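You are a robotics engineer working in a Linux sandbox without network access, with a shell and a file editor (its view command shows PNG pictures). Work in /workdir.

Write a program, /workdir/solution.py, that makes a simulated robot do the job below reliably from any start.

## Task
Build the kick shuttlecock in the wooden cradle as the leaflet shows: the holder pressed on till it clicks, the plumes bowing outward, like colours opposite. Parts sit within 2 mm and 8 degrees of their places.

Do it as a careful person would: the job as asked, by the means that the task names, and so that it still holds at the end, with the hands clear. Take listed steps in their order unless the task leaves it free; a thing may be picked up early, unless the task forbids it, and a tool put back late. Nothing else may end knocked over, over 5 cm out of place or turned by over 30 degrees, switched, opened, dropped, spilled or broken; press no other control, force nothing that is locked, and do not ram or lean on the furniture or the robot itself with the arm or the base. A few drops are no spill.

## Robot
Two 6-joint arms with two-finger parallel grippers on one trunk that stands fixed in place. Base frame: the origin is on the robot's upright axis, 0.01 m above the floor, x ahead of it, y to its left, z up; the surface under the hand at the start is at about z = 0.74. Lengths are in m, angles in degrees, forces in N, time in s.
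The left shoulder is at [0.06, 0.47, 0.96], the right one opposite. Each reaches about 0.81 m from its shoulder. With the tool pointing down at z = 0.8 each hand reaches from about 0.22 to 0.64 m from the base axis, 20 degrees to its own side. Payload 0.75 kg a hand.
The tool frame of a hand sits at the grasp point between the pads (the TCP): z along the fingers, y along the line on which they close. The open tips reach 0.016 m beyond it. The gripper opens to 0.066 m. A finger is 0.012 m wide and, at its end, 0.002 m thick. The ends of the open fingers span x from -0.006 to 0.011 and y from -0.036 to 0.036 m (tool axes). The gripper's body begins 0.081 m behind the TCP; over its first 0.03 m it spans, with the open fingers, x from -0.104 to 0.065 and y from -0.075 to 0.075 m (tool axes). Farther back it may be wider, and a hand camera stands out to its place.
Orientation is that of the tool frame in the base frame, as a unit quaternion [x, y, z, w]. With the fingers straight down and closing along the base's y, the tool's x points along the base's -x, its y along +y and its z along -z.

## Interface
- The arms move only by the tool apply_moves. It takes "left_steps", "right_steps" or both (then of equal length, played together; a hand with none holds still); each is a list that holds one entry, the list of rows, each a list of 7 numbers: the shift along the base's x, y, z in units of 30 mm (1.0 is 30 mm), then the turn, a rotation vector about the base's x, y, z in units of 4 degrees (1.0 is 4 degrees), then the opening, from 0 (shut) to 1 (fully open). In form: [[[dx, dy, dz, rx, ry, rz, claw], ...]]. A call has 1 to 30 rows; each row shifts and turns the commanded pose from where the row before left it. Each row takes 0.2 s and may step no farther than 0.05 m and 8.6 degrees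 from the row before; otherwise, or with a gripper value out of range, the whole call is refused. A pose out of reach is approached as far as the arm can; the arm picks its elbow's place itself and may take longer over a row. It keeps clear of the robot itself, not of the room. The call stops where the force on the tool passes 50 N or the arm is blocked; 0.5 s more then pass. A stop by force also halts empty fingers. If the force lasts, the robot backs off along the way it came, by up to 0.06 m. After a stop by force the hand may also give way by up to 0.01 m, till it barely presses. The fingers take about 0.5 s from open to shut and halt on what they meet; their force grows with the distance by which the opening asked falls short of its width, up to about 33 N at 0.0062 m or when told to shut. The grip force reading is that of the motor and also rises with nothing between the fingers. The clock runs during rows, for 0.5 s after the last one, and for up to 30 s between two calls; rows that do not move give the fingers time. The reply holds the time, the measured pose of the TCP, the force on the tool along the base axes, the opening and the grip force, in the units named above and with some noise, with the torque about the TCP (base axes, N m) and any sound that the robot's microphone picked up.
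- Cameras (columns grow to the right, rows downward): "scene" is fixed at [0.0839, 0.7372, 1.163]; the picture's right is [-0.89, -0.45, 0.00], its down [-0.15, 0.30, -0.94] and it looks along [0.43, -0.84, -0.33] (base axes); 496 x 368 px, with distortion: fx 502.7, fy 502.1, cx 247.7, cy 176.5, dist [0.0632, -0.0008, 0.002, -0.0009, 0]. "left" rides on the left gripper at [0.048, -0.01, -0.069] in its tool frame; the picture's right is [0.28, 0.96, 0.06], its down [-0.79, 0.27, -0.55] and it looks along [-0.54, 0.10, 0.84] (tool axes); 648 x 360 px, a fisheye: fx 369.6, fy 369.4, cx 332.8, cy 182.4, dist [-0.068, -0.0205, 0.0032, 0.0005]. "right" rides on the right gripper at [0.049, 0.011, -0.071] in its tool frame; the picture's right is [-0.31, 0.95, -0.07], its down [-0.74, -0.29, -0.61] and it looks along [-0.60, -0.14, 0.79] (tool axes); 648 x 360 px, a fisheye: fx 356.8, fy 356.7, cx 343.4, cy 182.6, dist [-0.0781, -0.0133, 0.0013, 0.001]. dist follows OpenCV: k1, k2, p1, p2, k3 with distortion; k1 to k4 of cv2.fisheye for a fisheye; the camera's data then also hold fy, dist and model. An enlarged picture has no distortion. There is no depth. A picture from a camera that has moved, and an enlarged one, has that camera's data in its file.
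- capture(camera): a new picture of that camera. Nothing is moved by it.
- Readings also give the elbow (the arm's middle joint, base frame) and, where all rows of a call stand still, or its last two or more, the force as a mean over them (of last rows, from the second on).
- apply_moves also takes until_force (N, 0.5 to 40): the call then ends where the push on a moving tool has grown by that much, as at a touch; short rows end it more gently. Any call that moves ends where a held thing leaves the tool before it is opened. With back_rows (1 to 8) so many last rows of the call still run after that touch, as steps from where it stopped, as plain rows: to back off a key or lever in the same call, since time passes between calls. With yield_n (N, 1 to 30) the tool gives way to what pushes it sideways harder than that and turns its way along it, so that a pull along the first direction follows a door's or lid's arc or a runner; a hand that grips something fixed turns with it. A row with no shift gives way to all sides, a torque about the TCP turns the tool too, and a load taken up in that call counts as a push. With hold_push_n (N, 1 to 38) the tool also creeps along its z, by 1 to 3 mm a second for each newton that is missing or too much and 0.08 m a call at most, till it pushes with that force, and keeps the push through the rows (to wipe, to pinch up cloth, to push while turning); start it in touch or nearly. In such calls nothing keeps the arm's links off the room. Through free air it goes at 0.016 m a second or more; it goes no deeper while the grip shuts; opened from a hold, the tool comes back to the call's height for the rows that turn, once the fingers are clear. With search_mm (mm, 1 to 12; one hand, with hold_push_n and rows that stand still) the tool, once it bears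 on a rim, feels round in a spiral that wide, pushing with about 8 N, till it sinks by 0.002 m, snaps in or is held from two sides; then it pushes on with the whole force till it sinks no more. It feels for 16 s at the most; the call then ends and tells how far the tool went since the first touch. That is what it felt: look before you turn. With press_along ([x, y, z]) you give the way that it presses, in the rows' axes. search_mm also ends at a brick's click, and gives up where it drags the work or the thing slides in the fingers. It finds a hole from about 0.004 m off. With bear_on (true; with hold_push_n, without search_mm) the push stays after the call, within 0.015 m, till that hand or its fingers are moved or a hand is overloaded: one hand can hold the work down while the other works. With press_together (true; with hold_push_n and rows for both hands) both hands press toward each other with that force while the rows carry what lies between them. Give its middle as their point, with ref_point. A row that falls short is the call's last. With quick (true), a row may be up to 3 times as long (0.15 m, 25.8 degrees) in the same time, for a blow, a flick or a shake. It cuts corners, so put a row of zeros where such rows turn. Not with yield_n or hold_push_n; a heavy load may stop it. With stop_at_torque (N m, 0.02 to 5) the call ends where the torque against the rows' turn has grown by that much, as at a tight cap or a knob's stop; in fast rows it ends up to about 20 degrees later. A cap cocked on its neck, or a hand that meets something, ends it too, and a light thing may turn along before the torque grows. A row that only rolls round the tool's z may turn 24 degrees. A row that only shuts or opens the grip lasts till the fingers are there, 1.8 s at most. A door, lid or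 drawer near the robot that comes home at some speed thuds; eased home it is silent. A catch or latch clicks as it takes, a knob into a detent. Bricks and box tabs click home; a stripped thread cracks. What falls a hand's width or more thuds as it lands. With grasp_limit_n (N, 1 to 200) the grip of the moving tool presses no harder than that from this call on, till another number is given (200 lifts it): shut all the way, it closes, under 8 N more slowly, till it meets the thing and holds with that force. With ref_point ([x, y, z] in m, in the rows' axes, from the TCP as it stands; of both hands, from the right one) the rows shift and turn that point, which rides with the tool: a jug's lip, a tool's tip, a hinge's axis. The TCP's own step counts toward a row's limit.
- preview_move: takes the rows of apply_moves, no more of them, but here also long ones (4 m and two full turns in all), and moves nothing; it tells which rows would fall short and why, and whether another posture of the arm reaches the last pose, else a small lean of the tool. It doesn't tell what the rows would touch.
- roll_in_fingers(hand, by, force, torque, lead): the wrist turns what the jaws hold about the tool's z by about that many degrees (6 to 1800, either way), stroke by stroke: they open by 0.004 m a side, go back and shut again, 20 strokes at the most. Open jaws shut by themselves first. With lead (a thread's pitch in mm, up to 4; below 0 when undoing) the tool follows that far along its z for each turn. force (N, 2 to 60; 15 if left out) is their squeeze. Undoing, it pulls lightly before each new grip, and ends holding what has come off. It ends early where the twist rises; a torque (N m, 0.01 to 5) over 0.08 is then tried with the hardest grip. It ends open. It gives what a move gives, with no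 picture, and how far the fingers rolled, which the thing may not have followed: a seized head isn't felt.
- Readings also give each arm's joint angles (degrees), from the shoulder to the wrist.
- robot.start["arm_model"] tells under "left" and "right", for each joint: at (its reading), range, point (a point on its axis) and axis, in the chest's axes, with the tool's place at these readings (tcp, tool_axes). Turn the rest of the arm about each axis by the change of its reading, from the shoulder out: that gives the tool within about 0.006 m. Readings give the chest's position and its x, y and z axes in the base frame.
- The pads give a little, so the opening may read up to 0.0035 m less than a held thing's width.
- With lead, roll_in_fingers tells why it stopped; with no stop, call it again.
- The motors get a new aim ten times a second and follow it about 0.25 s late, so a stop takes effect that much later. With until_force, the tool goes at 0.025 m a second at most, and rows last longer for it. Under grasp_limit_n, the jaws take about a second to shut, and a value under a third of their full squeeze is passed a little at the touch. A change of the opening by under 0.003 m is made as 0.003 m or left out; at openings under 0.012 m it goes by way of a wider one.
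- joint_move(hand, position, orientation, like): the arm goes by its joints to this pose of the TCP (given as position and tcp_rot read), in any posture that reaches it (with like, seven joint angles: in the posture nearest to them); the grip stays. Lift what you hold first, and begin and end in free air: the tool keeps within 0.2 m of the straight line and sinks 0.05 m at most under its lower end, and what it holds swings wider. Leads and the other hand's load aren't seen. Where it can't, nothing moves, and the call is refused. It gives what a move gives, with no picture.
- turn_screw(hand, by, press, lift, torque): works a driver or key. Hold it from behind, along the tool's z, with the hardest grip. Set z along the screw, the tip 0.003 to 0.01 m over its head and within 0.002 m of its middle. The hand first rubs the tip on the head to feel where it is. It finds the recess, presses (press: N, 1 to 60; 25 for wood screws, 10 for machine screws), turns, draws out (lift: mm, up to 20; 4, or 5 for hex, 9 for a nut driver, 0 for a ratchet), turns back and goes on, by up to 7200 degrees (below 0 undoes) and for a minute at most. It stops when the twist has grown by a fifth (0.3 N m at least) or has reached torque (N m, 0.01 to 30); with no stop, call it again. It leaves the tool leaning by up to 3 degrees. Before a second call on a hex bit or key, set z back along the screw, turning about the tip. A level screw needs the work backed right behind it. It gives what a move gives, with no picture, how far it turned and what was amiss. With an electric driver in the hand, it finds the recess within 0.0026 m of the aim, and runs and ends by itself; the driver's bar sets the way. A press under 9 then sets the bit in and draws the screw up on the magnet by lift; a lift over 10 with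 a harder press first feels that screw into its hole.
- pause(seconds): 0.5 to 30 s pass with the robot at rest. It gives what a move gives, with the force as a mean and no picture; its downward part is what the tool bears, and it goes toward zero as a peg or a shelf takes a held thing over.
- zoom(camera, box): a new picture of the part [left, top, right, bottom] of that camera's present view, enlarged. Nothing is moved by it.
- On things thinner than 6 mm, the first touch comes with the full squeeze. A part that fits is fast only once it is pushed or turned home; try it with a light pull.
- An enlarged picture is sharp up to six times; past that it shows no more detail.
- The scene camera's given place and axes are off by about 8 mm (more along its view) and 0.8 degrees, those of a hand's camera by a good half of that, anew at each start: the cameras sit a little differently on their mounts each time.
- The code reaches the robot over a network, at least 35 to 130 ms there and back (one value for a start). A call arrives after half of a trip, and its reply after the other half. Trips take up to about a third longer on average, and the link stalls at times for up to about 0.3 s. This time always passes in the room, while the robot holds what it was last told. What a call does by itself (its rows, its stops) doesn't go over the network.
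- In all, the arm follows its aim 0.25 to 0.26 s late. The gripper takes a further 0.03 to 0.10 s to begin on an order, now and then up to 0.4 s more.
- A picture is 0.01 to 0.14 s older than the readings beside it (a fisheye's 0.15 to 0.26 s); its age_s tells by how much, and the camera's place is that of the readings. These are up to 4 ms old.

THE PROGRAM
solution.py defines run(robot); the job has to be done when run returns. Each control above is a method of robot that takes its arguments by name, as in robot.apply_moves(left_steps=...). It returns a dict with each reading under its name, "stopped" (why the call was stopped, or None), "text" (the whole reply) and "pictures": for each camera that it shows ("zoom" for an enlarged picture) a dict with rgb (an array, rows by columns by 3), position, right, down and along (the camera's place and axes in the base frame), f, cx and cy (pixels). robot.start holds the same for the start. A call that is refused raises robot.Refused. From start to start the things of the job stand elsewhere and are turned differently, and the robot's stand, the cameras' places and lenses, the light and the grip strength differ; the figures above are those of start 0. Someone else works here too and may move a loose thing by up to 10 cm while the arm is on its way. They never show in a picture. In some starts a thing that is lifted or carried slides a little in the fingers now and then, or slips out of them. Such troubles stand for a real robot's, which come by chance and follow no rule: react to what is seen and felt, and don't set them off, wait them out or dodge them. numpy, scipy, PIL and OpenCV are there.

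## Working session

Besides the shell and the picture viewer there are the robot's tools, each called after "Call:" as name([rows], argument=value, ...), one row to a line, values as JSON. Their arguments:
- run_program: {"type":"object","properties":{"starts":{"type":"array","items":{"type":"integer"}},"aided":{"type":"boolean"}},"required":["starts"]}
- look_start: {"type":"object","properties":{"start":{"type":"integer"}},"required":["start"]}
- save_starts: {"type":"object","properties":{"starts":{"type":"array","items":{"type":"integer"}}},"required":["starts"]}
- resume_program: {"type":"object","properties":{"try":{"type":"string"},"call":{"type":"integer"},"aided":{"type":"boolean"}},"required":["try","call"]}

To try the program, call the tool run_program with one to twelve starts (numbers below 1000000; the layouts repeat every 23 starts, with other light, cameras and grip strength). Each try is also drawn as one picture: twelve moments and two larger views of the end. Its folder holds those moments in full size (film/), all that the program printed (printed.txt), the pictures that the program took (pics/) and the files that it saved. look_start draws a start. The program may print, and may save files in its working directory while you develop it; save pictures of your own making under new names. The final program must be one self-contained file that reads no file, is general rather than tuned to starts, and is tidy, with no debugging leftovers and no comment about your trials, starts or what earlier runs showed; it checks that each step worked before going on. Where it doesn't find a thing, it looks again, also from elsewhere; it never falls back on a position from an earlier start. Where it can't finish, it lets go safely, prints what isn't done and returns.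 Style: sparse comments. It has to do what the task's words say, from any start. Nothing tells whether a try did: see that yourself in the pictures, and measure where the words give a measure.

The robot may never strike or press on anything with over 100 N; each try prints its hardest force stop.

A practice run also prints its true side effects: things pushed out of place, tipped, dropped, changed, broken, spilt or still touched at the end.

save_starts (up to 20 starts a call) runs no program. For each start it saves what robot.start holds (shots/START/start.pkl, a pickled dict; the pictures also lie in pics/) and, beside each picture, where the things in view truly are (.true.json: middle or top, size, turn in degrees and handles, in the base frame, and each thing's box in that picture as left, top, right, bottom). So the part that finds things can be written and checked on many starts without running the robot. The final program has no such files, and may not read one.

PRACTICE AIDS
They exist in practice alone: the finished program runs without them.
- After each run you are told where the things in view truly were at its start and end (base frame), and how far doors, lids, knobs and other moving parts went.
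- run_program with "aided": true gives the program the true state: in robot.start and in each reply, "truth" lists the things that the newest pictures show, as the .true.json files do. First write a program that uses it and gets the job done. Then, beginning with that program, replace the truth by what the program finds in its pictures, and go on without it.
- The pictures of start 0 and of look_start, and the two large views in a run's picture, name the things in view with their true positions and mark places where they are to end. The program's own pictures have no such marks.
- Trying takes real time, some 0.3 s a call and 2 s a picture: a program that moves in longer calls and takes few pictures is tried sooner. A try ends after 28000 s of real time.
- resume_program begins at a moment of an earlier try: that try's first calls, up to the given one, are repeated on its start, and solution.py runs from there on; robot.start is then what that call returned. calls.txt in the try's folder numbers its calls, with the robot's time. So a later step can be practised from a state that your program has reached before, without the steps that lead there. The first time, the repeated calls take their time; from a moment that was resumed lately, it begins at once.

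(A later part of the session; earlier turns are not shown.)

```bash
cd /workdir; cat src/e_find.py; cat src/g_plan.py
```

```text
# ---------------------------------------------------------------- finding the parts

def doubt(shift, turn):
    return np.r_[shift * np.full(3, MM), turn * np.full(3, DEG), 1e-5]


FIXED, FIRM, NEAR, HELD = doubt(0.01, 0.01), doubt(0.5, 1), doubt(1.5, 1.5), doubt(2, 6)
SEATED, LEVEL, LOOSE = doubt((0.7, 0.7, 2), 3), doubt(10, (0.3, 0.3, 20)), doubt(10, 20)
ANY_SIZE = np.r_[np.zeros(6), 0.05]
FAINT, FAIR, GOOD, SURE = 0.28, 0.4, 0.55, 0.68
STROKE = 0.01
AREA = np.array([(0.2, -0.5), (0.76, 0.5)])


def freedom(T):
    return LEVEL if abs(T[2, 2]) > 0.9999 else LOOSE


def sample(image, uv):
    flat = np.float32(uv).reshape(-1, 2)
    rows = np.resize(flat, (len(flat) // 4096 + 1, min(len(flat), 4096), 2))
    return np.float32(cv2.remap(image, rows, None, cv2.INTER_LINEAR)).ravel()[:len(flat)].reshape(uv.shape[:-1])


@lru_cache(24)
def colour_map(view, colour):
    like = likeness(colour, view.image)
    if colour == 'white':
        pale = view.image.min(-1)
        ridge = cv2.morphologyEx(pale, cv2.MORPH_TOPHAT, np.ones((int(0.02 * view.f) * 2 + 1,) * 2))
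        like *= np.clip(5 * ridge / (pale + 0.01) - 0.4, 0, 1)
    return np.uint8(255 * like)


@lru_cache(64)
def blurred_map(view, colour, blur):
    return cv2.GaussianBlur(colour_map(view, colour), (0, 0), blur * view.f) * view.clear


def evidence(views, colour, points, blur=0.002):
    """How much the views agree that these points of the room have this colour."""
    total = count = 0
    for view in views:
        uv = view.project(points)
        total, count = total + sample(blurred_map(view, colour, blur), uv), count + sample(view.clear, uv)
    return total / 255 / np.maximum(count + 0.3, 2.5)


def showing(views, point, most=8):
    good = [v for v in views if sample(v.clear, v.project([point]))[0] > 0.5]
    return sorted(good, key=lambda v: norm(v.T[:3, 3] - point))[:most]


class Part(Body):
    """A body that is looked for by a ring of its colour and pinched across its width at one of the heights in grips.

    It enters its seat at the height entry, is let go at the height rest and then tips by one of its wobbles.
    """
    width, grips, skews, squeeze = 0, (), (0,), 200
    entry, rest, lean = 0, 0, 8
    lookalikes, wobbles, seat, aims = (), [(0, 0, 0)], None, ()

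    def __init__(self, name, shape, colour, ring_height, ring_radii):
        super().__init__(shape)
        self.name, self.colour = name, colour
        self.mark, self.radii = ring_height * MM * UP, np.array(ring_radii) * MM

    @property
    def mm(self):
        return MM * self.scale

    @property
    def opening(self):
        return round(self.width * self.mm + STROKE, 3)

    def axis_at(self, height):
        return pose(p=height * self.mm * UP)

    def awkwardness(self, height, yaw, lean):
        return np.minimum(0.6 * lean ** 2, 1.5)

    def settled(self, yaw):
        """The yaw to which a pinch at this yaw turns the part."""
        return yaw

    def pinched(self):
        """Where shutting fingers bring the part in their frame."""
        axis = self.axis_at(self.pivot[2] / self.mm)
        A = self.T @ axis
        along = unit(A[:3, 2] * [1, 0, 1])
        R = rot(unit(np.cross(A[:3, 2], along)) * np.arcsin(abs(A[1, 2]))) @ A[:3, :3]
        yaw = angle_about(along, R[:, 1], np.eye(3)[1])
        return pose(R, A[:3, 3] * [1, 0, 1]) @ turn('z', yaw - self.settled(yaw)) @ inv(axis)

    def slips(self, count):
        """Poses in the hand that the part may have slipped to, the likelier ones first."""
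        spread = np.sqrt(np.arange(count) / 40) * np.c_[[20 * DEG, 35 * DEG, 6 * MM]]
        swing, roll, slide = np.random.default_rng(0).normal(0, spread)
        axis = self.axis_at(self.pivot[2] / self.mm)
        rolled = self.T @ axis @ turn('z', roll * (not self.shape.round)) @ pose(p=np.outer(slide, UP)) @ inv(axis)
        return pose(p=PINCH) @ turn('y', swing) @ pose(p=-PINCH) @ rolled

    def fills(self, gap):
        """Whether the part can be between fingers that have shut this far."""
        return gap > self.width * self.mm / 4

    def upright(self, T):
        return T

    def marked_at(self, R, place):
        return pose(R, place - R @ self.mark * self.scale)

    def patterns(self, x, y):
        r, (inner, outer) = np.hypot(x, y), self.radii * self.scale
        yield (r >= inner) & (r <= outer), (r < inner - 4 * MM) | (abs(r - outer - 8 * MM) < 4 * MM)

    def spots(self, views, floor):
        """The places in the work area whose colours look most like this part's."""
        (low, high), cell = np.c_[AREA, (floor, floor + 0.06)], np.array([2.5, 2.5, 4]) * MM
        points = np.stack(np.meshgrid(*map(np.arange, low, high, cell), indexing='ij'), axis=-1)
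        colour = np.stack([evidence(views, self.colour, layer) for layer in np.moveaxis(points, 2, 0)], axis=-1)
        score = reduce(np.maximum, (cv2.filter2D(colour, -1, on / on.sum() - off / off.sum())
                                    for on, off in self.patterns(*np.mgrid[-16:17, -16:17] * cell[0])))
        peaks = (score == ndimage.maximum_filter(score, (7, 7, 5))) & (score > 0.12)
        return points[peaks][np.argsort(-score[peaks] * self.promise(views, points[peaks]))]

    def promise(self, views, places):
        return 1

    def guesses(self, views, place, floor, fallen):
        yield pose(p=np.r_[place[:2], floor + 4 * MM])
        for turns in [(0, 0)] + [(yaw, tilt) for yaw in range(0, 360, 40) for tilt in (40, 90, 135)] * fallen:
            yield self.marked_at(Rotation.from_euler('ZY', turns, degrees=True).as_matrix(), place)

    def search(self, views, floor, others, hints, count, first):
        """Bodies like this one, at the hinted poses or elsewhere above the floor, the best match first."""
        found, tried = [], 0

        def attempt(T, turns=self.lookalikes):
            body = Body(self.shape, T, self.scale)
            fit({body: freedom(T) + first * ANY_SIZE}, showing(views, apply(T, self.mark)), 5 * MM, others)
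            mark = apply(body.T, self.mark * body.scale)
            sunk = self.shape.round and apply(body.T, body.scale * self.shape.points)[:, 2].min() < floor
            rivals = [b for b in found if b.shows(self.colour, mark)]
            if not (sunk or any(b.merit > body.merit for b in rivals) or any(b.shows(self.colour, mark) for b in others)):
                found[:] = [b for b in found if b not in rivals] + [body]
            for vector in turns if body.match > FAIR else ():
                attempt(self.marked_at(body.T[:3, :3] @ rot(np.radians(vector)), mark), ())

        def sure():
            return [b for b in found if b.match > SURE]

        for T in hints:
            attempt(T)
        for place in self.spots(views, floor) if len(sure()) < count else ():
            near = showing(views, place)
            if len(near) > 1 and not any(b.shows(self.colour, place) for b in sure() + others):
                tried += 1
                for T in self.guesses(near, place, floor, not first):
                    attempt(T)
            if len(sure()) >= count or tried == 10:
                break
        log(self.name, np.sort([b.match for b in found])[::-1])  # dev
        return sorted([b for b in found if b.match > FAIR], key=lambda b: -b.match)


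class Cradle(Part):
    lookalikes = (0, 0, 30), (0, 0, 60)

    def __init__(self):
        super().__init__('cradle', CRADLE, 'steel', 15, (20, 26))


class Foot(Part):
    width, grips, squeeze, squash = 7, (18.5,), 2, 0.8 * MM
    entry, rest, lean = 3, 4.5, 3.5

    def __init__(self):
        super().__init__('rubber foot', FOOT, 'black', 7, (0, 17))


class Disc(Part):
    squeeze = 10

    def __init__(self, name, colour, radius, height, level):
        super().__init__(name, disc_shape(colour, radius, height), colour, height, (4, radius - 0.7))
        self.width, self.grips, self.level = 2 * radius, (height / 2,), level
        self.entry, self.rest = PIN_TOP - level, PIN_TOP - level + 1.5

    def upright(self, T):
        return T if T[2, 2] > 0 else T @ pose(p=self.mark * self.scale) @ turn('x', np.pi)


class Holder(Part):
    width, grips, level = 23.9, (17,), 17
    entry, lookalikes = PIN_TOP - level, ((0, 0, 30), (0, 0, 60), (180, 0, 0))

    def __init__(self):
        super().__init__('feather holder', HOLDER, 'blue', 14, (0, 11))


class Plume(Part):
    """Pinched by its plug, its shaft or the faces of its vane."""
    width, grips, skews = 2.8, (11, 29, 44, 52, 93, 107, 120), (0, 15, -15, 30, -30, 45, -45)
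    entry, wobbles = 14, [(0, 4, 0), (3, 4, 0), (-3, 4, 0), (0, 0, 0)]

    def __init__(self, vane):
        super().__init__(vane + ' plume', plume_shape(vane), 'white', 25, (0, 0))
        self.vane = vane

    def axis_at(self, height):
        slope = np.arctan((spine(height + 4) - spine(height - 4)) / 8)
        return pose(rot([0, slope, 0]), np.array([spine(height), 0, height]) * self.mm)

    def awkwardness(self, height, yaw, lean):
        on_shaft = abs(height - 29) / 100 + (height > 50) + np.exp((abs(np.cos(lean)) - 0.75) / 0.1) + 2.5 * (yaw - self.settled(yaw)) ** 2
        on_vane = height / 80 + 11 * np.cos(yaw) ** 2
        return np.where(height < 58, on_shaft, on_vane)

    def settled(self, yaw):
        return yaw - wrap(yaw, np.pi / 2)

    def fills(self, gap):
        return super().fills(gap) or self.pivot[2] > 55 * self.mm

    def patterns(self, x, y):
        for angle in np.arange(0, 180, 10) * DEG:
            along, across = abs(x * np.cos(angle) + y * np.sin(angle)), abs(y * np.cos(angle) - x * np.sin(angle))
            yield (along < 22 * MM) & (across < 1.3 * MM), (along < 22 * MM) & (abs(across - 6 * MM) < 2 * MM)

    def promise(self, views, places):
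        """How much of the vane's colour lies at the right distance from each place."""
        round_it = np.concatenate([circle(r, z, sides=120) for r in (65, 80) for z in range(-16, 21, 4)]) * MM
        return np.clip([evidence(views, self.vane, place + round_it).max() for place in places], 0.02, 0.4)

    def guesses(self, views, place, floor, fallen):
        """The pose that puts shaft and vane on their colours, by a random search."""
        rng = np.random.default_rng(0)
        shaft = np.array([(spine(z), 0, z) for z in (2, 8, 15, 25, 35, 45, 54, 62)]) * MM * self.scale
        vane = np.array([(spine(z), y, z) for z, w in ((72, 4), (88, 9), (108, 9), (120, 4)) for y in (-w, w)])
        vane = vane * MM * self.scale
        R = Rotation.from_euler('ZYZ', rng.uniform((0, 50, 0), (360, 120, 360), (20000, 3)), degrees=True).as_matrix()
        places = place + rng.normal(0, MM, (20000, 3)) + R[:, :, 2] * rng.normal(0, 8 * MM, (20000, 1))
        for blur in np.repeat([0.008, 0.005, 0.002], 3):
            T = self.marked_at(R, places)
            score = np.sqrt(evidence(views, 'white', apply(T, shaft), blur)).mean(1) ** 3
            score *= 0.02 + np.sqrt(evidence(views, self.vane, apply(T, vane), blur)).mean(1)
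            best = np.repeat(np.argsort(-score)[:100], 20)
            R = R[best] @ rot(rng.normal(0, [5 * blur, 5 * blur, 50 * blur], (2000, 3)))
            places = places[best] + rng.normal(0, 0.15 * blur, (2000, 3)) + R[:, :, 2] * rng.normal(0, 2 * MM, (2000, 1))
        return T[best[:1]]


# ---------------------------------------------------------------- planning

PARK = np.radians([0, -10, 90, 0, 90, 0])
AMPLE = 0.02
LINK_RADIUS = 0.045
HOPELESS = 40


def backed(T, by):
    return T @ pose(p=(0, 0, -by))


def short_of(T):
    return shifted(backed(T, 0.022), 0.03 * UP)


def margin(points):
    """The room left round points of the hand, which grows away from the finger tips."""
    return 0.06 * norm(points - PINCH).clip(0, 0.15)


def hand_clearance(poses, shape, points):
    out = []
    for back in inv(poses):
        x, y, z = local = back[:3, :3] @ points.T + back[:3, 3:]
        near = local.T[(np.maximum(abs(x), abs(y)) < 0.07 - z) & (abs(x + 0.025) < 0.12) & (abs(y) < 0.105) & (z > -0.23)]
        out.append(np.min(shape.gaps(near).min(1) - margin(near), initial=AMPLE))
    return np.array(out)


def tightness(clearance):
    return 2.5 * np.exp(-clearance / (3 * MM))


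def strain(chain, q):
    """A cost for postures near a joint's end, a straight elbow or a straight wrist."""
    spare = np.minimum(q - chain.range[:, 0], chain.range[:, 1] - q) / DEG + [0, 2.5, 0, 0, 0, 0]
    _, _, elbow, twist, wrist, roll = np.moveaxis(q / DEG, -1, 0)
    cost = np.exp((8 - spare) / 4).sum(-1) + np.exp((38 - elbow) / 8) + np.exp((20 - wrist) / 6)
    return np.where((spare.min(-1) > 3) & (elbow > 27) & (wrist > 10), cost + (twist / 300) ** 2 + (roll / 400) ** 2, np.inf)


def link_axes(chain, q):
    shoulder, elbow, wrist = np.moveaxis(chain.links(q), -2, 0)
    return np.concatenate([np.linspace(shoulder, elbow, 8, axis=-2), np.linspace(elbow, wrist, 12, axis=-2)], axis=-2)


def arm_points(arm, q, hand=True):
    ball = LINK_RADIUS * unit(box(*[(-1, 0, 1)] * 3))
    links = (link_axes(arm.chain, q)[:, None] + ball).reshape(-1, 3)
    return np.r_[links, apply(arm.chain.fk(q), hand_shape(round(arm.gap, 3)).skin)] if hand else links


class Space:
    """What one arm has to keep clear of; load holds the points of what it carries, in the tool frame."""

    def __init__(self, arm, table, points, hand, load=None):
        self.arm, self.chain, self.table, self.points, self.hand, self.load = arm, arm.chain, table, points, hand, load
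        self.coarse, self.corners = cKDTree(thinned(points, 8 * MM)), np.concatenate(hand.pieces)

    def clearance(self, q):
        T = self.chain.fk(q)
        tips = cKDTree(T[:, :3, 3])
        near = [points[tips.query(points, distance_upper_bound=r)[0] < r] for points, r in ((self.points, 0.05), (self.coarse.data, 0.24))]
        x, _, z = np.moveaxis(apply(T, self.corners), -1, 0)
        off_trunk = np.maximum(x - 0.17, np.minimum(z - 0.91, x - 0.14))
        gaps = [hand_clearance(T, self.hand, np.concatenate(near))[:, None], off_trunk,
                z - self.table + 4 * MM - 2 * margin(self.corners),
                self.coarse.query(link_axes(self.chain, q), distance_upper_bound=0.08)[0] - LINK_RADIUS - 0.01]
        if self.load is not None:
            load = apply(T, self.load)
            gaps += [self.coarse.query(load, distance_upper_bound=0.03)[0] - 3 * MM, load[..., 2] - self.table]
        return np.concatenate(gaps, axis=1).min(1)

    def dislike(self, poses):
        """A cost for tool poses like those at which something has gone wrong."""
        weight = np.array([2, 2, 2, 15])
        return sum(2 * np.exp(-np.sum(((poses - T) * weight) ** 2, axis=(1, 2))) for T in self.arm.failures)

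    def cost(self, poses, rise, back=0.05):
        """How awkward each tool pose is, with the ways straight up and straight back from it."""
        flat = poses.reshape(-1, 4, 4)
        _, first, copies = np.unique(flat.round(5) + 0, axis=0, return_index=True, return_inverse=True)
        T = flat[first]
        q = self.chain.ik(np.array([T, backed(T, 0.015), shifted(T, 0.5 * rise * UP), backed(T, back), shifted(T, rise * UP)]))
        cost = strain(self.chain, q).max(0) + self.dislike(T)
        cost[apply(T, self.corners)[..., 2].min(1) < self.table - 6 * MM] = np.inf
        able = cost < HOPELESS
        if able.any():
            cost[able] += sum(share * tightness(self.clearance(q[k, able])) for k, share in enumerate((0.6, 0.3, 0.3)))
        return cost[copies].reshape(poses.shape[:-2])

    def shove(self, start, ends):
        """How far things would be pushed aside by points that go from the start to each of the ends."""
        shares = np.linspace(0.1, 1, 12)[:, None, None]
        hits = cKDTree(self.points).query(start + shares[..., None] * (ends - start) + 5 * MM * UP, distance_upper_bound=3 * MM)[0] < 1
        return np.max(hits * (1.1 - shares) * norm((ends - start)[..., :2]), axis=(0, 2))

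    def path(self, goal):
        """Joint positions that lead to the goal, from a road map whose legs are checked as they are needed."""
        rng, ends = np.random.default_rng(0), np.array([self.arm.q, goal])
        poses, at_ends = self.chain.fk(ends), self.clearance(ends)

        def lack(q):
            from_ends = norm(self.chain.fk(q)[:, None, :3, 3] - poses[:, :3, 3])
            wanted = np.minimum(np.min(at_ends - 3 * MM + 0.15 * from_ends, axis=1), 0.8 * AMPLE)
            return np.maximum(wanted - self.clearance(q), 0)

        ways = rng.normal(0.7 * UP, 0.6, (20, 2, 3)) - poses[:, :3, 2] * rng.uniform(0, 1.5, (20, 2, 1))
        raised = self.chain.ik(shifted(poses, ways * rng.uniform(0.02, 0.12, (20, 2, 1))))
        folded = ends + (PARK - ends) * rng.uniform(0, 1, (20, 2, 6)) ** [1, 2, 2, 3, 3, 3]
        stops = np.r_[raised, folded, [[PARK, PARK]]].reshape(-1, 6)
        stops = np.r_[ends, stops[strain(self.chain, stops) < HOPELESS]]
        stops = stops[lack(stops) == 0]
        length, lacks = norm((stops[:, None] - stops) * [40, 40, 30, 14, 14, 9]) + 3, np.full((len(stops),) * 2, -1.0)
        while True:
            blocked = np.sum(lacks > 0, axis=0)
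            cost = length + np.where(lacks < 0, length ** 1.5 * blocked.sum() / 200, 10 * (lacks / MM) ** 2)
            route, onward = [0], dijkstra(cost, indices=1, return_predecessors=True)[1]
            while route[-1] != 1:
                route.append(onward[route[-1]])
            legs = lacks[route[:-1], route[1:]]
            if legs.min() >= 0:
                break
            a, b = route[np.argmax((legs < 0) * (1 + blocked[route[1:]] + blocked[route[:-1]])):][:2]
            lacks[a, b] = lacks[b, a] = min(lack(np.linspace(stops[a], stops[b], int(length[a, b]))).max(), AMPLE)
        log('  path', self.arm.side, np.sum(lacks >= 0) // 2, -legs.max() / MM, at_ends / MM) if np.sum(lacks >= 0) > 20 else 0  # dev
        if legs.max() > 11 * MM:
            raise Trouble(f'the {self.arm.side} arm has no free way')
        return stops[route[1:]]

    def viewpoint(self, point, rival, hides, nearest):
        """A posture that shows a point from the side, across the line of sight of a camera at rival."""
        heading, slope, roll, distance = grid(np.arange(0, 360, 12) * DEG, np.array([12, 22, 34, 48, 65]) * DEG,
                                              np.arange(0, 360, 45) * DEG, np.geomspace(nearest, nearest + 0.16, 4))
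        T = pose(p=point) @ turn('z', heading) @ turn('y', np.pi / 2 + slope) @ turn('z', roll)
        T = T @ pose(p=-np.c_[0.03 - 0.38 * distance, 0 * distance, distance])
        q, way_in, eyes = self.chain.ik(T), self.chain.ik(backed(T, 0.06)), apply(T, self.arm.mount[:3, 3])
        sight = unit(eyes - point)
        cost = strain(self.chain, q) + 6 * distance + 2.5 * dot(sight, unit(rival - point)) ** 2 + 3 * (sight[:, 2] - 0.45) ** 2
        cost += strain(self.chain, way_in) / 4 + self.dislike(T)
        best, choice = HOPELESS, None
        for batch in np.array_split(np.argsort(cost)[:1200], 30):
            batch = batch[cost[batch] < best]
            for postures in q, way_in:
                batch = batch[self.clearance(postures[batch]) > 0.9 * AMPLE] if len(batch) else batch
            for k in batch:
                total = cost[k] + 6 * hides(eyes[k]).mean()
                if total < best:
                    best, choice = total, q[k]
        if choice is None:
            raise Trouble(f'the {self.arm.side} arm has no place to look from')
        return choice


class Grasps:
    """Tool poses in a part's frame that pinch it: first as the fingers meet it, held after it has turned in them."""

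    def __init__(self, part, askew):
        height, yaw, lean = grid(part.grips, np.arange(0, 360, 15) * DEG, np.arange(-180, 180, 5 if askew else 10) * DEG)
        axes, tools = np.array([part.axis_at(h) for h in height]), turn('y', np.pi + lean) @ pose(p=-PINCH)
        first, held = axes @ turn('z', yaw) @ turn('x', askew * DEG) @ tools, axes @ turn('z', part.settled(yaw)) @ tools
        self.opening = round(part.opening + abs(askew) / 3 * MM, 3)
        cost = part.awkwardness(height, yaw, lean)
        able = cost < 4.2
        skin = thinned(part.shape.skin * part.scale, 3 * MM)
        for G, opening in ((first, self.opening), (held, part.opening)):
            able[able] = hand_clearance(G[able], hand_shape(opening - 4 * MM), skin) > 0
        steady = able & (cost < 3) & (abs(yaw - part.settled(yaw)) < DEG)
        self.first, self.first_cost, self.swing = first[able], cost[able] + abs(askew) / 8, first[able] @ inv(held[able])
        self.held, self.held_cost = (grasps(part).held, grasps(part).held_cost) if askew else (first[steady], cost[steady])
        self.becomes = cdist(*((G * [1, 1, 1, 50]).reshape(-1, 16) for G in (held[able], self.held))).argmin(1)


@lru_cache(48)
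def grasps(part, askew=0):
    return Grasps(part, askew)


def handover_cost(part, given, taken):
    """A rough cost for each pair of grasps: the hands should face each other and pinch at different places."""
    a, b = (apply(G, PINCH + np.outer([-0.5, 0.5], [0, part.width * part.scale, 0])) for G in (given, taken))
    apart = np.minimum(cdist(a[:, 0], b[:, 0]), cdist(a[:, 0], b[:, 1])) > 12 * MM
    return np.where(apart, 1.5 + np.exp((given[:, :3, 2] @ taken[:, :3, 2].T + 0.2) / 0.15), np.inf)
```

```bash
cd /workdir; cat src/d_fit.py; cat src/dev.py; cat mock.py; cat t36.py; cat cu.py; cat tr.py row.py
```

```text
# ---------------------------------------------------------------- fitting shapes to pictures

# So many neighbouring points of an outline share their error.
ALIKE = 8
# Ranges of hue, saturation and value, with the leaflet's paper as white.
COLOURS = {
    'pink': ((320, 352), (0.38, 2), (0.3, 9)),
    'green': ((92, 146), (0.3, 2), (0.2, 9)),
    'red': ((351, 369), (0.55, 2), (0.3, 9)),
    'yellow': ((44, 58), (0.57, 2), (0.45, 9)),
    'blue': ((214, 246), (0.42, 2), (0.12, 9)),
    'black': (None, (-1, 0.3), (-1, 0.36)),
    'white': (None, (-1, 0.17), (0.5, 9)),
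    'steel': (None, (-1, 0.19), (0.45, 9)),
    'wood': ((28, 46), (0.28, 0.7), (0.2, 9)),
}


def likeness(colour, rgb, shade=0.0):
    """How well pixels go with a colour; shade is what they count if only shadow or glare explains them."""
    h, s, v = np.moveaxis(cv2.cvtColor(np.float32(rgb), cv2.COLOR_RGB2HSV), -1, 0)
    hue, saturation, value = COLOURS[colour]

    def within(x, limits, soft):
        return np.clip(1 + np.minimum(x - limits[0], limits[1] - x) / soft, 0, 1)

    lit, shaded = within(v, value, 0.1), within(2.5 * v, value, 0.15)
    like = np.maximum(within(s, saturation, 0.13) * lit, shade * within(s, saturation, 0.28) * np.maximum(lit, shaded))
    if hue:
        middle = (hue[0] + hue[1]) / 2
        like *= within(middle + wrap(h - middle, 360), hue, 4 + (hue[1] - hue[0]) / 5)
    return like


class Body:
    """A shape at a pose T, given in the base frame or, while it is held, in that hand's tool frame."""
    squash = match = seen = 0.0

    def __init__(self, shape, T=None, scale=1.0, hand=None):
        self.shape, self.T, self.scale, self.hand = shape, T, scale, hand

    @property
    def pivot(self):
        """The point at which the body is pinched or stands, else its middle."""
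        return apply(inv(self.T), PINCH) if self.hand else self.shape.middle * self.scale * (self.T[2, 2] < 0.9)

    @property
    def merit(self):
        return self.match * self.seen / (self.seen + 30)

    def belied(self, least):
        """Whether the last fit speaks against this pose, which it cannot if it saw little of the body."""
        return self.match < least * self.seen / (self.seen + 30)

    def pose_in(self, view):
        return view.tools[self.hand] @ self.T if self.hand else self.T

    def local(self, view, points):
        return apply(inv(self.pose_in(view)), points) / self.scale

    def shows(self, colour, point):
        gaps = self.shape.gaps(apply(inv(self.T), point) / self.scale)
        return np.any((gaps < 4 * MM) & (self.shape.paint == colour))


class Outline:
    """The edges of a body that one view shows, with the picture's likeliest edges near each."""

    def __init__(self, body, view, others, reach):
        self.body, self.view, self.squash = body, view, body.squash if body.hand else 0
        shape, T, eye = body.shape, body.pose_in(view), view.T[:3, 3]
        own_eye = body.local(view, eye)
        facing = dot(shape.normals, unit(own_eye - shape.points))
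        rim = (facing[0] * facing[1] < 0) | ((shape.owner < 0) & (facing[0] > 0.15))
        crease = (facing.min(0) > 0.1) & (dot(*shape.normals) < 0.5)
        i = np.flatnonzero(rim | crease)
        world = apply(T, body.scale * shape.points[i])
        uv = view.project(world)
        seen = np.all((uv > 4) & (uv < view.size - 5), axis=1)
        i, world = i[seen], world[seen]
        lifted = shape.points[i] + (shape.owner[i] < 0)[:, None] * shape.normals[0, i] * 0.1 * MM
        hidden = shape.crossed(lifted, own_eye, 0.03 * MM) & (shape.owner[i, None] != np.arange(len(shape.first)))
        hidden = hidden.any(1) | view.behind_hands(world)
        for other in others:
            if other is not body:
                hidden |= other.shape.crossed(other.local(view, world), other.local(view, eye), -0.1 * MM).any(1)
        self.i, world = i[~hidden], world[~hidden]
        self.rim = rim[self.i]
        if not len(world):
            return
        self.uv = view.project(world)
        along = view.project(world + shape.steps[self.i] @ T[:3, :3].T) - self.uv
        outward = view.project(world + MM * shape.out[self.i] @ T[:3, :3].T) - self.uv
        self.normal = unit(along[:, ::-1] * [1, -1])
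        self.normal *= np.where(dot(self.normal, outward) < 0, -1, 1)[:, None]
        breadth = np.clip(3 * facing[:, self.i].max(0) + 5 * (1 + dot(*shape.normals[:, self.i])), 0, 1)
        self.weight = np.minimum(norm(along) / 4, 1) * np.where(self.rim, 1, 0.5) * breadth ** 2
        self.distance = norm(world - eye).mean()
        self.zoom = view.f / self.distance
        self.find_edges(max((reach + self.squash) * self.zoom, 3))

    def find_edges(self, span):
        step = max(span / 20, 1)
        n = int(span / step) + 4
        line = np.float32(self.uv[:, None] + (step * np.arange(-n, n + 1))[:, None] * self.normal[:, None])
        rgb = cv2.remap(self.view.image, line, None, cv2.INTER_LINEAR, borderMode=cv2.BORDER_REPLICATE)
        colours, like = self.body.shape.colour[self.i], np.zeros(rgb.shape[:2])
        for colour in set(colours):
            like[colours == colour] = likeness(colour, rgb[colours == colour], 0.5)

        def at(array, shift):
            return array[:, 3 + shift:2 * n - 2 + shift]

        before, here, after = (norm(at(rgb, k + 1) - at(rgb, k - 1)) for k in (-1, 0, 1))
        contrast = norm(at(rgb, 2) - at(rgb, -2)) / (0.1 + norm(at(rgb, 0)))
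        inside, outside = np.maximum(at(like, -1), at(like, -2)), np.minimum(at(like, 2), at(like, 3))
        score = inside * (1 - 0.6 * outside) * np.clip((contrast - 0.03) / 0.2, 0, 1)
        score *= (here >= before) & (here > after)
        place = step * (np.arange(3 - n, n - 2) + (after - before) / np.maximum(2 * (2 * here - before - after), 1e-6))
        best = np.argsort(-score, axis=1)[:, :4]
        self.score = np.take_along_axis(score, best, 1)
        self.place = np.take_along_axis(place, best, 1) * (self.score > 0)

    def variance(self, width):
        return ((width + self.squash) * self.zoom) ** 2 + 0.8 ** 2

    def pull(self, width):
        """Per edge point: where it is, how far off the picture's edge lies in pixels, and the trust in that."""
        world = apply(self.body.pose_in(self.view), self.body.scale * self.body.shape.points[self.i])
        miss = self.place - dot(self.view.project(world) - self.uv, self.normal)[:, None]
        trust = self.score * np.exp(-0.5 * miss ** 2 / self.variance(width))
        total = trust.sum(1)
        return world, dot(trust, miss) / (total + 1e-9), total / (total + 0.1) * self.weight


def fit(doubts, views, reach, others=(), wobble=0.4 * MM):
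    """Moves bodies onto their edges in the views and notes how much of each is seen, and what share of that matches.

    doubts gives for each body the spread of its shift, its turn about its pivot and its scale; each view may be off by wobble.
    """
    bodies = list(doubts)
    first, pivots = [(b.T, b.scale) for b in bodies], {b: pose(p=b.pivot) for b in bodies}
    for view in views:
        view.shift = np.zeros(3)
    n, spread = 7 * len(bodies), np.r_[np.ravel([doubts[b] for b in bodies]), np.repeat(wobble * np.ones(len(views)), 3)]
    while True:
        outlines = [Outline(b, v, {*bodies, *others}, reach) for b in bodies for v in views]
        outlines = [o for o in outlines if len(o.i) > 3]
        for width in reach * np.geomspace(0.6, 0.15, 7):
            off = [np.r_[between(T @ pivots[b], b.T @ pivots[b]), b.scale - scale] for b, (T, scale) in zip(bodies, first)]
            H, g = np.diag(spread ** -2), -np.concatenate(off + [v.shift for v in views]) / spread ** 2
            for o in outlines:
                world, miss, trust = o.pull(width)
                T, camera = o.body.pose_in(o.view), o.view.T
                local = apply(inv(camera), world)
                slope = np.c_[o.normal, -dot(o.normal, local[:, :2]) / local[:, 2]] * o.view.f / local[:, 2:]
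                carrier = T[:3, :3] @ o.body.T[:3, :3].T
                slope, lever = slope @ camera[:3, :3].T @ carrier, (world - T[:3, 3]) @ carrier
                turning = np.cross(lever - o.body.T[:3, :3] @ pivots[o.body][:3, 3], slope)
                J = np.c_[slope, turning, dot(slope, lever) / o.body.scale, -slope @ carrier.T]
                k = np.r_[7 * bodies.index(o.body) + np.arange(7), n + 3 * views.index(o.view) + np.arange(3)]
                trust = trust / o.variance(width) / ALIKE
                H[np.ix_(k, k)] += J.T @ (J * trust[:, None])
                g[k] += J.T @ (trust * miss)
            change = np.linalg.solve(H, g)
            for body, step in zip(bodies, change[:n].reshape(-1, 7)):
                body.T, body.scale = nudged(body.T @ pivots[body], step[:6]) @ inv(pivots[body]), body.scale + step[6]
            for view, step in zip(views, change[n:].reshape(-1, 3)):
                view.shift = view.shift + step
        if reach < 0.9 * MM:
            break
        reach = max(reach / 2, 0.8 * MM)
    fit.outlines, fit.cov = outlines, inv(H)  # dev
    for body, (T, _) in zip(bodies, first):
        if body.shape.round:
            body.T = body.T @ turn('z', between(inv(T) @ body.T, pose())[5])
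        body.match, body.seen = match([o for o in outlines if o.body is body])


def match(outlines):
    """The matching share of some outlines, as a geometric mean over their colours, and their length."""
    if not outlines:
        return 0.0, 0.0
    colour = np.concatenate([o.body.shape.colour[o.i] for o in outlines])
    trust = np.concatenate([o.pull(0.2 * MM)[2] * o.rim for o in outlines])
    weight = np.concatenate([o.weight * o.rim for o in outlines])
    good, length = np.transpose([(trust[colour == c].sum(), weight[colour == c].sum()) for c in set(colour)])
    return float(np.exp(np.average(np.log((good + 1) / (length + 5)), weights=np.clip(length, 1, 60)))), float(length.sum())


import pickle, time, io
np.set_printoptions(suppress=True, linewidth=220, precision=2)
_T0 = time.time()
LOGFILE = 'log.txt'
def log(*a):
    if LOGFILE is None:
        print(*a); return
    with open(LOGFILE, 'a') as f:
        print(f'[{time.time()-_T0:.0f}]', *[round(float(x), 3) if isinstance(x, float) else x for x in a], file=f)
def pack(v):
    d = {k: x for k, x in v.__dict__.items() if not k.startswith('_') and k not in ('image', 'clear')}
    d['rgb'] = cv2.imencode('.png', v.rgb)[1]
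    return d
def unpack(d):
    v = View.__new__(View); v.__dict__.update(d); v.rgb = cv2.imdecode(d['rgb'], 1); v.shift = np.zeros(3)
    return v

def overlay(view, outlines, crop=None, size=480):
    os_ = [o for o in outlines if o.view is view]
    P = [(view.project(w), t / o.weight.clip(1e-9)) for o in os_ for w, m, t in [o.pull(0.2 * MM)]]
    lo, span = np.zeros(2), float(view.size.max())
    if crop and P:
        a = np.concatenate([p for p, _ in P]); span = np.ptp(a, axis=0).max() * crop + 8; lo = (a.min(0) + a.max(0)) / 2 - span / 2
    k = size / span
    im = cv2.warpAffine(view.rgb, np.array([[k, 0, -lo[0] * k], [0, k, -lo[1] * k]]), (size, size), flags=cv2.INTER_CUBIC)
    im = np.uint8(255 * (im / 255) ** 0.8)
    for p, t in P:
        for q, w in zip((p - lo) * k, t):
            cv2.circle(im, tuple(int(x) for x in (q * 16).clip(-1e6, 1e6)), 14, (0, 255, 255) if w > .5 else (255, 0, 0), -1, cv2.LINE_AA, 4)
    return im

def restore(b, W):
    for a in b.arms.values(): a.correct(W['err'][a.side]); a.white = W['white'][a.side]
    for p, T in zip(b.parts, W['T']): p.T, p.scale = T, W['scale']
    b.decoys = [Body(b.washer.shape, T, W['scale']) for T in W['decoys']]
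    b.table, b.room, b.marks = W['table'], W['room'], W['marks']
    b.cradle.T = b.cradle.T @ turn('z', -np.round(np.arctan2(b.cradle.T[1, 0], b.cradle.T[0, 0]) / (np.pi / 2)) * np.pi / 2)

MD = np.repeat([MM, DEG], 3)
def note(reply, arm):
    if reply['stopped'] or reply.get('heard'): log('  NOTE', reply['time'], reply['stopped'], reply.get('heard'))

LIMIT = 4200
DEV = dict(cache=False)
def where_raised():
    import traceback, sys
    return '>'.join(f.name for f in traceback.extract_tb(sys.exc_info()[2])[1:])
class Counting:
    def __init__(self, robot): self._r, self.n = robot, 0; self.start = robot.start; self.Refused = robot.Refused
    def __getattr__(self, k):
        def call(**kw):
            t = time.time(); r = getattr(self._r, k)(**kw); self.n += 1; self.last = r
            with open('times.txt', 'a') as f: print(self.n, k, round(t - _T0, 1), round(time.time() - t, 1), r.get('time'), round(time.process_time(), 1), file=f)
            if time.time() - _T0 > LIMIT: raise KeyError('dev time limit')
            return r
        return call

def checkpoint(job, label):
    robot = job.arms['left'].robot
    if not isinstance(robot, Counting): return
    idx = {id(p): i for i, p in enumerate(job.parts)}
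    S = dict(n=robot.n, start=robot.start, table=job.table, room=job.room, marks=job.marks, decoys=[(d.T, d.scale) for d in job.decoys],
             parts=[dict(T=p.T, scale=p.scale, hand=p.hand, seat=p.seat, aims=p.aims) for p in job.parts],
             arms={s: {k: getattr(a, k) for k in ('error', 'white', 'opening', 'command', 'band', 'doubt', 'q', 'gap', 'wrench')} for s, a in job.arms.items()})
    pickle.dump(S, open(f'ck{robot.n}.pkl', 'wb')); log('CHECKPOINT', robot.n, label)

def load_checkpoint(path, robot):
    S = pickle.load(open(path, 'rb')); robot.start, robot.n = S['start'], S['n']; job = Job(robot)
    job.table, job.room, job.marks = S['table'], S['room'], S['marks']
    job.decoys = [Body(job.washer.shape, *d) for d in S['decoys']]
    for p, d in zip(job.parts, S['parts']): p.__dict__.update(d)
    for s, d in S['arms'].items(): job.arms[s].__dict__.update(d); job.arms[s].correct(d['error'])
    return job

def keep_views(job, views):
    keep_views.n = getattr(keep_views, 'n', 0) + 1
    pickle.dump([pack(v) for v in views], open(f'views{keep_views.n}.pkl', 'wb')); checkpoint(job, f'survey {keep_views.n} of {len(views)} views')

def dev_job(robot):
    import os
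    cache = DEV['cache']
    robot = Counting(robot)
    n = int(os.getcwd().split('start')[-1].split('_')[0])
    if robot.start['time'] > 0: snap.job = load_checkpoint(open('/workdir/resume.txt').read().strip(), robot)
    else: snap.job = cached(robot, Job) if cache and os.path.exists(f'/workdir/sv/w{n}.pkl') else Job(robot)
    DEV['known'] = snap.job.marks is not None and not any(p.hand for p in snap.job.parts)
    return snap.job

def new_picture():
    new_picture.n = getattr(new_picture, 'n', -1) + 1
    if hasattr(snap, 'job'): snap.before = [p.T for p in snap.job.parts]
    return new_picture.n

def record(arm, before, aim, rows):
    import sys
    with open('moves.pkl', 'ab') as f:
        pickle.dump(dict(side=arm.side, q0=before, q=arm.q, aim0=aim, aim=arm.aim, band=arm.band, doubt=np.diag(arm.doubt), sag=arm.sag(arm.q), rows=rows,
                         wrench=arm.wrench, kind=sys._getframe(2).f_code.co_name, n=arm.robot.n), f)

def snap(label, views, doubts=None, wobble=0):
    if doubts:
        keep = {p: (p.T, p.match, p.seen) for p in doubts}
        fit({p: FIXED for p in doubts}, views, 3 * MM, snap.job.known(), wobble)
        for p in doubts: p.T, p.match, p.seen = keep[p]
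    snap.n = getattr(snap, 'n', 0) + 1
    if LOGFILE == 'log.txt':
        pickle.dump(dict(views=[{k: x for k, x in v.__dict__.items() if k not in ('image', 'clear', 'rgb')} for v in views], before=snap.before,
                         parts=[dict(T=p.T, hand=p.hand, seat=p.seat) for p in snap.job.parts]), open(f's{snap.n:03d}.pkl', 'wb'))
    im = np.hstack([overlay(v, fit.outlines, 1.25, 400) for v in views[-3:]])
    cv2.putText(im, f'{snap.n} {label}', (4, 392), 0, .5, (255, 255, 0))
    cv2.imwrite(f's{snap.n:03d}.jpg', im[..., ::-1]); return f'#{snap.n}'

def cached(robot, cls):
    import os
    n = int(os.getcwd().split('start')[-1]); b = cls(robot); restore(b, pickle.load(open(f'/workdir/sv/w{n}.pkl', 'rb')))
    return b
exec(open('cu.py').read())
LOGFILE=None
def play(self,poses,**k):
    self.command=poses[-1];a=self.nominal.ik(self.command);self.q=a+self.sag(a);self.gap=self.opening or getattr(self,"w",.012)-.01;self.w=self.opening or self.w
Arm.play=play
def follow(self,q): self.q=q;self.anchor(0)
Arm.swing=follow
def settle(self,goal,*a): self.q=self.chain.ik(goal);self.anchor(0)
Arm.settle=settle;Arm.glide=settle
class V:
    def __init__(s,arm): s.side=arm.side;s.T=arm.T@arm.mount;s.shift=np.zeros(3)
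Arm.look=lambda s,p,r:V(s)
def fit(d,*a,**k):
    for b in d:b.match,b.seen=.85,300
snap=lambda *a:''
Bench.survey=lambda s:None
showing=lambda v,p:v
exec(open('mock.py').read())
import re
for n in sys.argv[1:]:
    b=world(n);DEV['known']=True;t=time.time();LOGFILE=f'/tmp/t36_{n}.log';open(LOGFILE,'w');msg=''
    try: b.build(False);b.withdraw()
    except Trouble as e: msg=f'{e} {where_raised()}'
    L=open(LOGFILE).read()
    print(n,len(b.seated()),f'{time.time()-t:.0f}s',[round(float(x),1) for x in re.findall(r'pick \w+ \w+ \w+ ([\d.]+)',L)],'ho',L.count('handover'),'paths',[round(float(x)) for x in re.findall(r'path \w+ \d+ (-[1-9][\d.]+)',L)],msg,flush=True)
import resource;print(resource.getrusage(0).ru_maxrss//1024,'MB')
exec(open('lib.py').read())
class R: pass
def mkarms(start):
    r=R();r.start=start;arms=[Arm(r,s) for s in SIDES];arms[0].other,arms[1].other=arms[1],arms[0];return arms
def load(n):
    L=pickle.load(open(f'sv/c{n}.pkl','rb'));arms=mkarms(L['start'])
    for a in arms: a.correct(L['err'][a.side]);a.white=L['white'][a.side]
    return L,arms,[unpack(d) for d in L['views']]
def upgrade(v,arms):
    v.shift=np.zeros(2);v.joints={s:np.radians([0,-10,90,0,90,0]) for s in SIDES};v.joints[v.side]=v.reading;v.gaps={s:OPEN for s in SIDES};v.locate(arms[SIDES.index(v.side)])
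def close0():
    S,arms,_=load(0)
    C=[unpack(d) for d in pickle.load(open('runs/012_start0/log.pkl','rb'))['close']]
    for v in C: upgrade(v,arms)
    for i in range(15,45):
        v=C[i];v.joints['right']=C[i//3*3+2].reading;v.gaps['right']=v.toolgap;v.locate(arms[SIDES.index(v.side)])
    return arms,C,S
def world(n,robot=None,cls=None):
    W=pickle.load(open(f'/workdir/sv/w{n}.pkl','rb'))
    if robot is None: robot=R();robot.start=W['start']
    b=(cls or Job)(robot);restore(b,W);return b
def zooms(run): return sorted([f for f in glob.glob(f'runs/{run}/pics/*_zoom.png') if '/000_' not in f],key=lambda f:int(f.split('/')[-1].split('_')[0]))
def ckjob(run,n=None):
    f=f'runs/{run}/ck{n}.pkl' if n else sorted(glob.glob(f'runs/{run}/ck*.pkl'),key=lambda f:int(f.split('ck')[-1][:-4]))[-1]
    return load_checkpoint(f,R())
def snapped(run,k,job=None):
    job=job or ckjob(run);S=pickle.load(open(f'runs/{run}/s{k:03d}.pkl','rb'));Z=zooms(run);V=[]
    for d in S['views']:
        v=View.__new__(View);v.__dict__.update(d);f=min(Z[d['number']:d['number']+2],key=lambda f:(lambda J:abs(J['f']-d['f'])+1000*norm(J['position']-(job.arms[d['side']].nominal.fk(d['joints'][d['side']])@job.arms[d['side']].given_mount)[:3,3]))(json.load(open(f[:-3]+'json'))));v.rgb=cv2.imread(f)[...,::-1].copy();V.append(v)
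    for p,d in zip(job.parts,S['parts']): p.__dict__.update(d)
    for s,a in job.arms.items(): a.q,a.gap=V[-1].joints[s],V[-1].gaps[s]
    return job,V,S['before']
def picview(job,f,side,gap=None):
    J=json.load(open(f[:-3]+'json'));J['rgb']=cv2.imread(f)[...,::-1].copy();a=job.arms[side]
    a.q=a.nominal.ik(a.picture_pose(J)@inv(a.given_mount));a.q=a.nominal.refine(a.picture_pose(J)@inv(a.given_mount),a.q)
    if gap is not None: a.gap=gap
    return View(J,a,a.q)
def show(tiles,c=4):
    while len(tiles)%c: tiles.append(tiles[0]*0)
    cv2.imwrite('/tmp/m.png',np.vstack([np.hstack(tiles[i:i+c]) for i in range(0,len(tiles),c)])[...,::-1])
def moves(run):
    out=[]
    with open(f'runs/{run}/moves.pkl','rb') as f:
        while True:
            try: out.append(pickle.load(f))
            except EOFError: return out
import sys,re
# tr.py run:start t0 t1 : log lines between times
r,s=sys.argv[1].split(':');a,b=int(sys.argv[2]),int(sys.argv[3])
for l in open(f'runs/{r}_start{s}/log.txt'):
    m=re.match(r'\[(\d+)\]',l)
    if m and a<=int(m[1])<=b:
        l=re.sub(r'(\d\.\d)\d+(?=[^\[]*\])',r'\1',l);l=re.sub(r'(\d\.\d\d)\d+',r'\1',l);l=re.sub(r'\s+',' ',l).replace('[ ','[').replace(' ]',']').replace(' plume','')
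        if 'refit' in l and len(sys.argv)<5: l=re.sub(r'\] \[[^\]]*\] #','] #',l)
        print(l[:170])
import cv2,numpy as np,sys
tiles=[]
for f in sys.argv[2:]:
    im=cv2.imread(f if '.' in f else 'runs/%s_start%s/s%03d.jpg'%(*f.split(':')[:2],int(f.split(':')[2])))
    if im.shape[0]!=400 or im.shape[1]%400: k=400/max(im.shape[:2]);im=cv2.warpAffine(im,np.array([[k,0,0],[0,k,0]]),(400,400))
    tiles+=np.split(im,im.shape[1]//400,axis=1)
c=int(sys.argv[1])
while len(tiles)%c: tiles.append(tiles[0]*0)
cv2.imwrite('/tmp/m.png',np.vstack([np.hstack(tiles[i:i+c]) for i in range(0,len(tiles),c)]))
im=cv2.imread('/tmp/m.png');k=min(1,1600/im.shape[1]);cv2.imwrite('/tmp/m.png',cv2.resize(im,None,fx=k,fy=k,interpolation=cv2.INTER_AREA))
```

```bash
cd /workdir; ls runs | tail -5; ls runs/039* | head -30
```

```text
039_start18
039_start19
039_start3
039_start4
039_start9
runs/039_start10:
calls.txt
ck115.pkl
ck137.pkl
ck158.pkl
ck189.pkl
ck211.pkl
ck255.pkl
ck272.pkl
ck302.pkl
ck322.pkl
ck346.pkl
ck412.pkl
ck446.pkl
ck496.pkl
ck50.pkl
ck527.pkl
ck568.pkl
ck594.pkl
ck644.pkl
ck67.pkl
ck97.pkl
film
film.png
log.txt
moves.pkl
pics
printed.txt
s001.jpg
s001.pkl
```

```bash
cd /workdir; for s in 17 9 12 13 16 19 3 4 10 18; do echo == $s; grep -n -A6 'pressed' runs/039_start$s/log.txt | grep -E 'pressed|NOTE|off' | sed -E 's/^[0-9]+[-:]//; s/ +/ /g' | tail -7 | cut -c1-110; done
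```

```text
== 17
[786] pressed 16 [ 1. 0.6 16.9] [ 491.4 -151.78 830.3 ]
[802] pressed 24 [ 1.2 1.3 20.5] [ 490.76 -152.27 829.12]
[823] NOTE 489.8 None snap
[823] pressed 32 [ 4.1 3. 23.4] [ 489.88 -152.77 824.55]
[846] off [ 0.43 0.21 0.52 2.81 -3.12 0.02]
== 9
[343] pressed 22 [-1.5 1. 18.1] [483.36 24.05 803.2 ]
[350] off [-0.77 0.97 1.39 2.57 1.73 0. ]
[356] pressed 32 [ 2.3 -2.9 26.4] [482.85 24.75 802. ]
[364] off [-0.75 0.85 0.43 -0. -0.17 0. ]
[915] pressed 16 [ 6. -5.1 12.7] [482.33 25.09 812.43]
[934] off [-0.21 0.2 -0.49 -0.06 -0.12 -0.25]
== 12
[701] pressed 16 [ 2. 2.3 19.3] [ 466.49 -121.93 818.12]
[722] NOTE 451.5 None snap
[722] pressed 24 [ 0.7 0.8 20.7] [ 466.3 -122.81 813.55]
[747] off [ 0.01 -0.13 -0.52 1.38 -0.24 1.63]
== 13
[329] pressed 22 [ 0.4 2.4 19.5] [474.01 38.61 794.61]
[335] off [-0.02 0.17 0.53 0.34 -0.55 0. ]
[339] off [-0.05 0.2 0.56 0.42 -0.64 0. ]
[739] pressed 16 [ 1.2 -1.6 16.6] [476.42 40.87 806.97]
[761] off [-0.18 0.35 -0.69 0.01 0.01 -0.11]
== 16
[346] pressed 22 [-2.9 -0.3 20.6] [ 472.47 -131.46 803.95]
[351] off [ 0.92 -0.38 0.52 -0.1 0.47 -0. ]
[355] off [ 0.67 -0.33 0.78 -0.04 0.45 -0. ]
[768] pressed 16 [ 0.7 -0.3 10.5] [ 472.04 -129.33 818.15]
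[787] off [-0.69 0.11 -0.55 -0.11 -0.98 0.32]
== 19
[385] pressed 22 [-0.3 0.7 16.5] [ 455.67 -121.35 804.29]
[391] off [-0.93 0.1 1.35 2.04 -1.78 0.01]
[397] pressed 32 [ 5.5 4.7 22.6] [ 456.07 -120.75 802.59]
[404] off [-0.77 -0.06 0.98 0.6 -1.86 0.01]
[811] pressed 16 [ 3.9 3.9 12.5] [ 457.37 -123.65 817.01]
[836] off [ 0.32 -0.06 -0.75 -0.36 1.36 -0. ]
== 3
[842] pressed 16 [-0.5 0.3 13.7] [497.64 95.43 818.55]
[866] off [-0.2 0.21 -0.67 -0.56 -0.01 -0.78]
[2891] pressed 16 [-0.2 3.1 18.4] [499.33 97.02 820.52]
[2929] pressed 24 [ 0.4 1.3 24.2] [498.83 98.52 816.76]
[2973] pressed 32 [-7.3 3.5 28.1] [499.24 97.91 816.85]
[3020] pressed 40 [-2.5 1.4 37.1] [499.16 97.9 815.97]
[3047] off [-0.29 0.51 -0.51 -0.83 -0.27 -0.03]
== 4
[426] pressed 22 [ 4.8 -7.5 16. ] [406.06 -60.67 799.26]
[431] off [ 0.54 -0. 0.51 0. -0.39 -0. ]
[435] off [ 0.59 -0.13 0.69 -0.02 -0.24 -0.01]
[795] pressed 16 [-1.8 0.7 9.8] [407.8 -62.68 814.31]
[815] off [-0.31 -0.02 -0.91 -0.31 -0.05 0.15]
== 10
[767] pressed 16 [ 0.5 1.8 12.2] [480.63 3.55 813.77]
[795] off [-0.12 -0.04 -0.86 -0.6 0.39 0.55]
== 18
[342] pressed 22 [ 2.3 -2. 22.4] [447.21 139.54 784.94]
[348] off [ 0.18 -0.6 0.44 -0.35 0.34 -0. ]
[352] off [ 0.28 -0.63 0.39 0.01 -0.29 -0. ]
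[680] pressed 16 [ 5.1 -4.8 13.9] [451.85 143.22 797.82]
[702] off [-0.46 1.4 -0.46 -0.25 0.66 -0.52]
```

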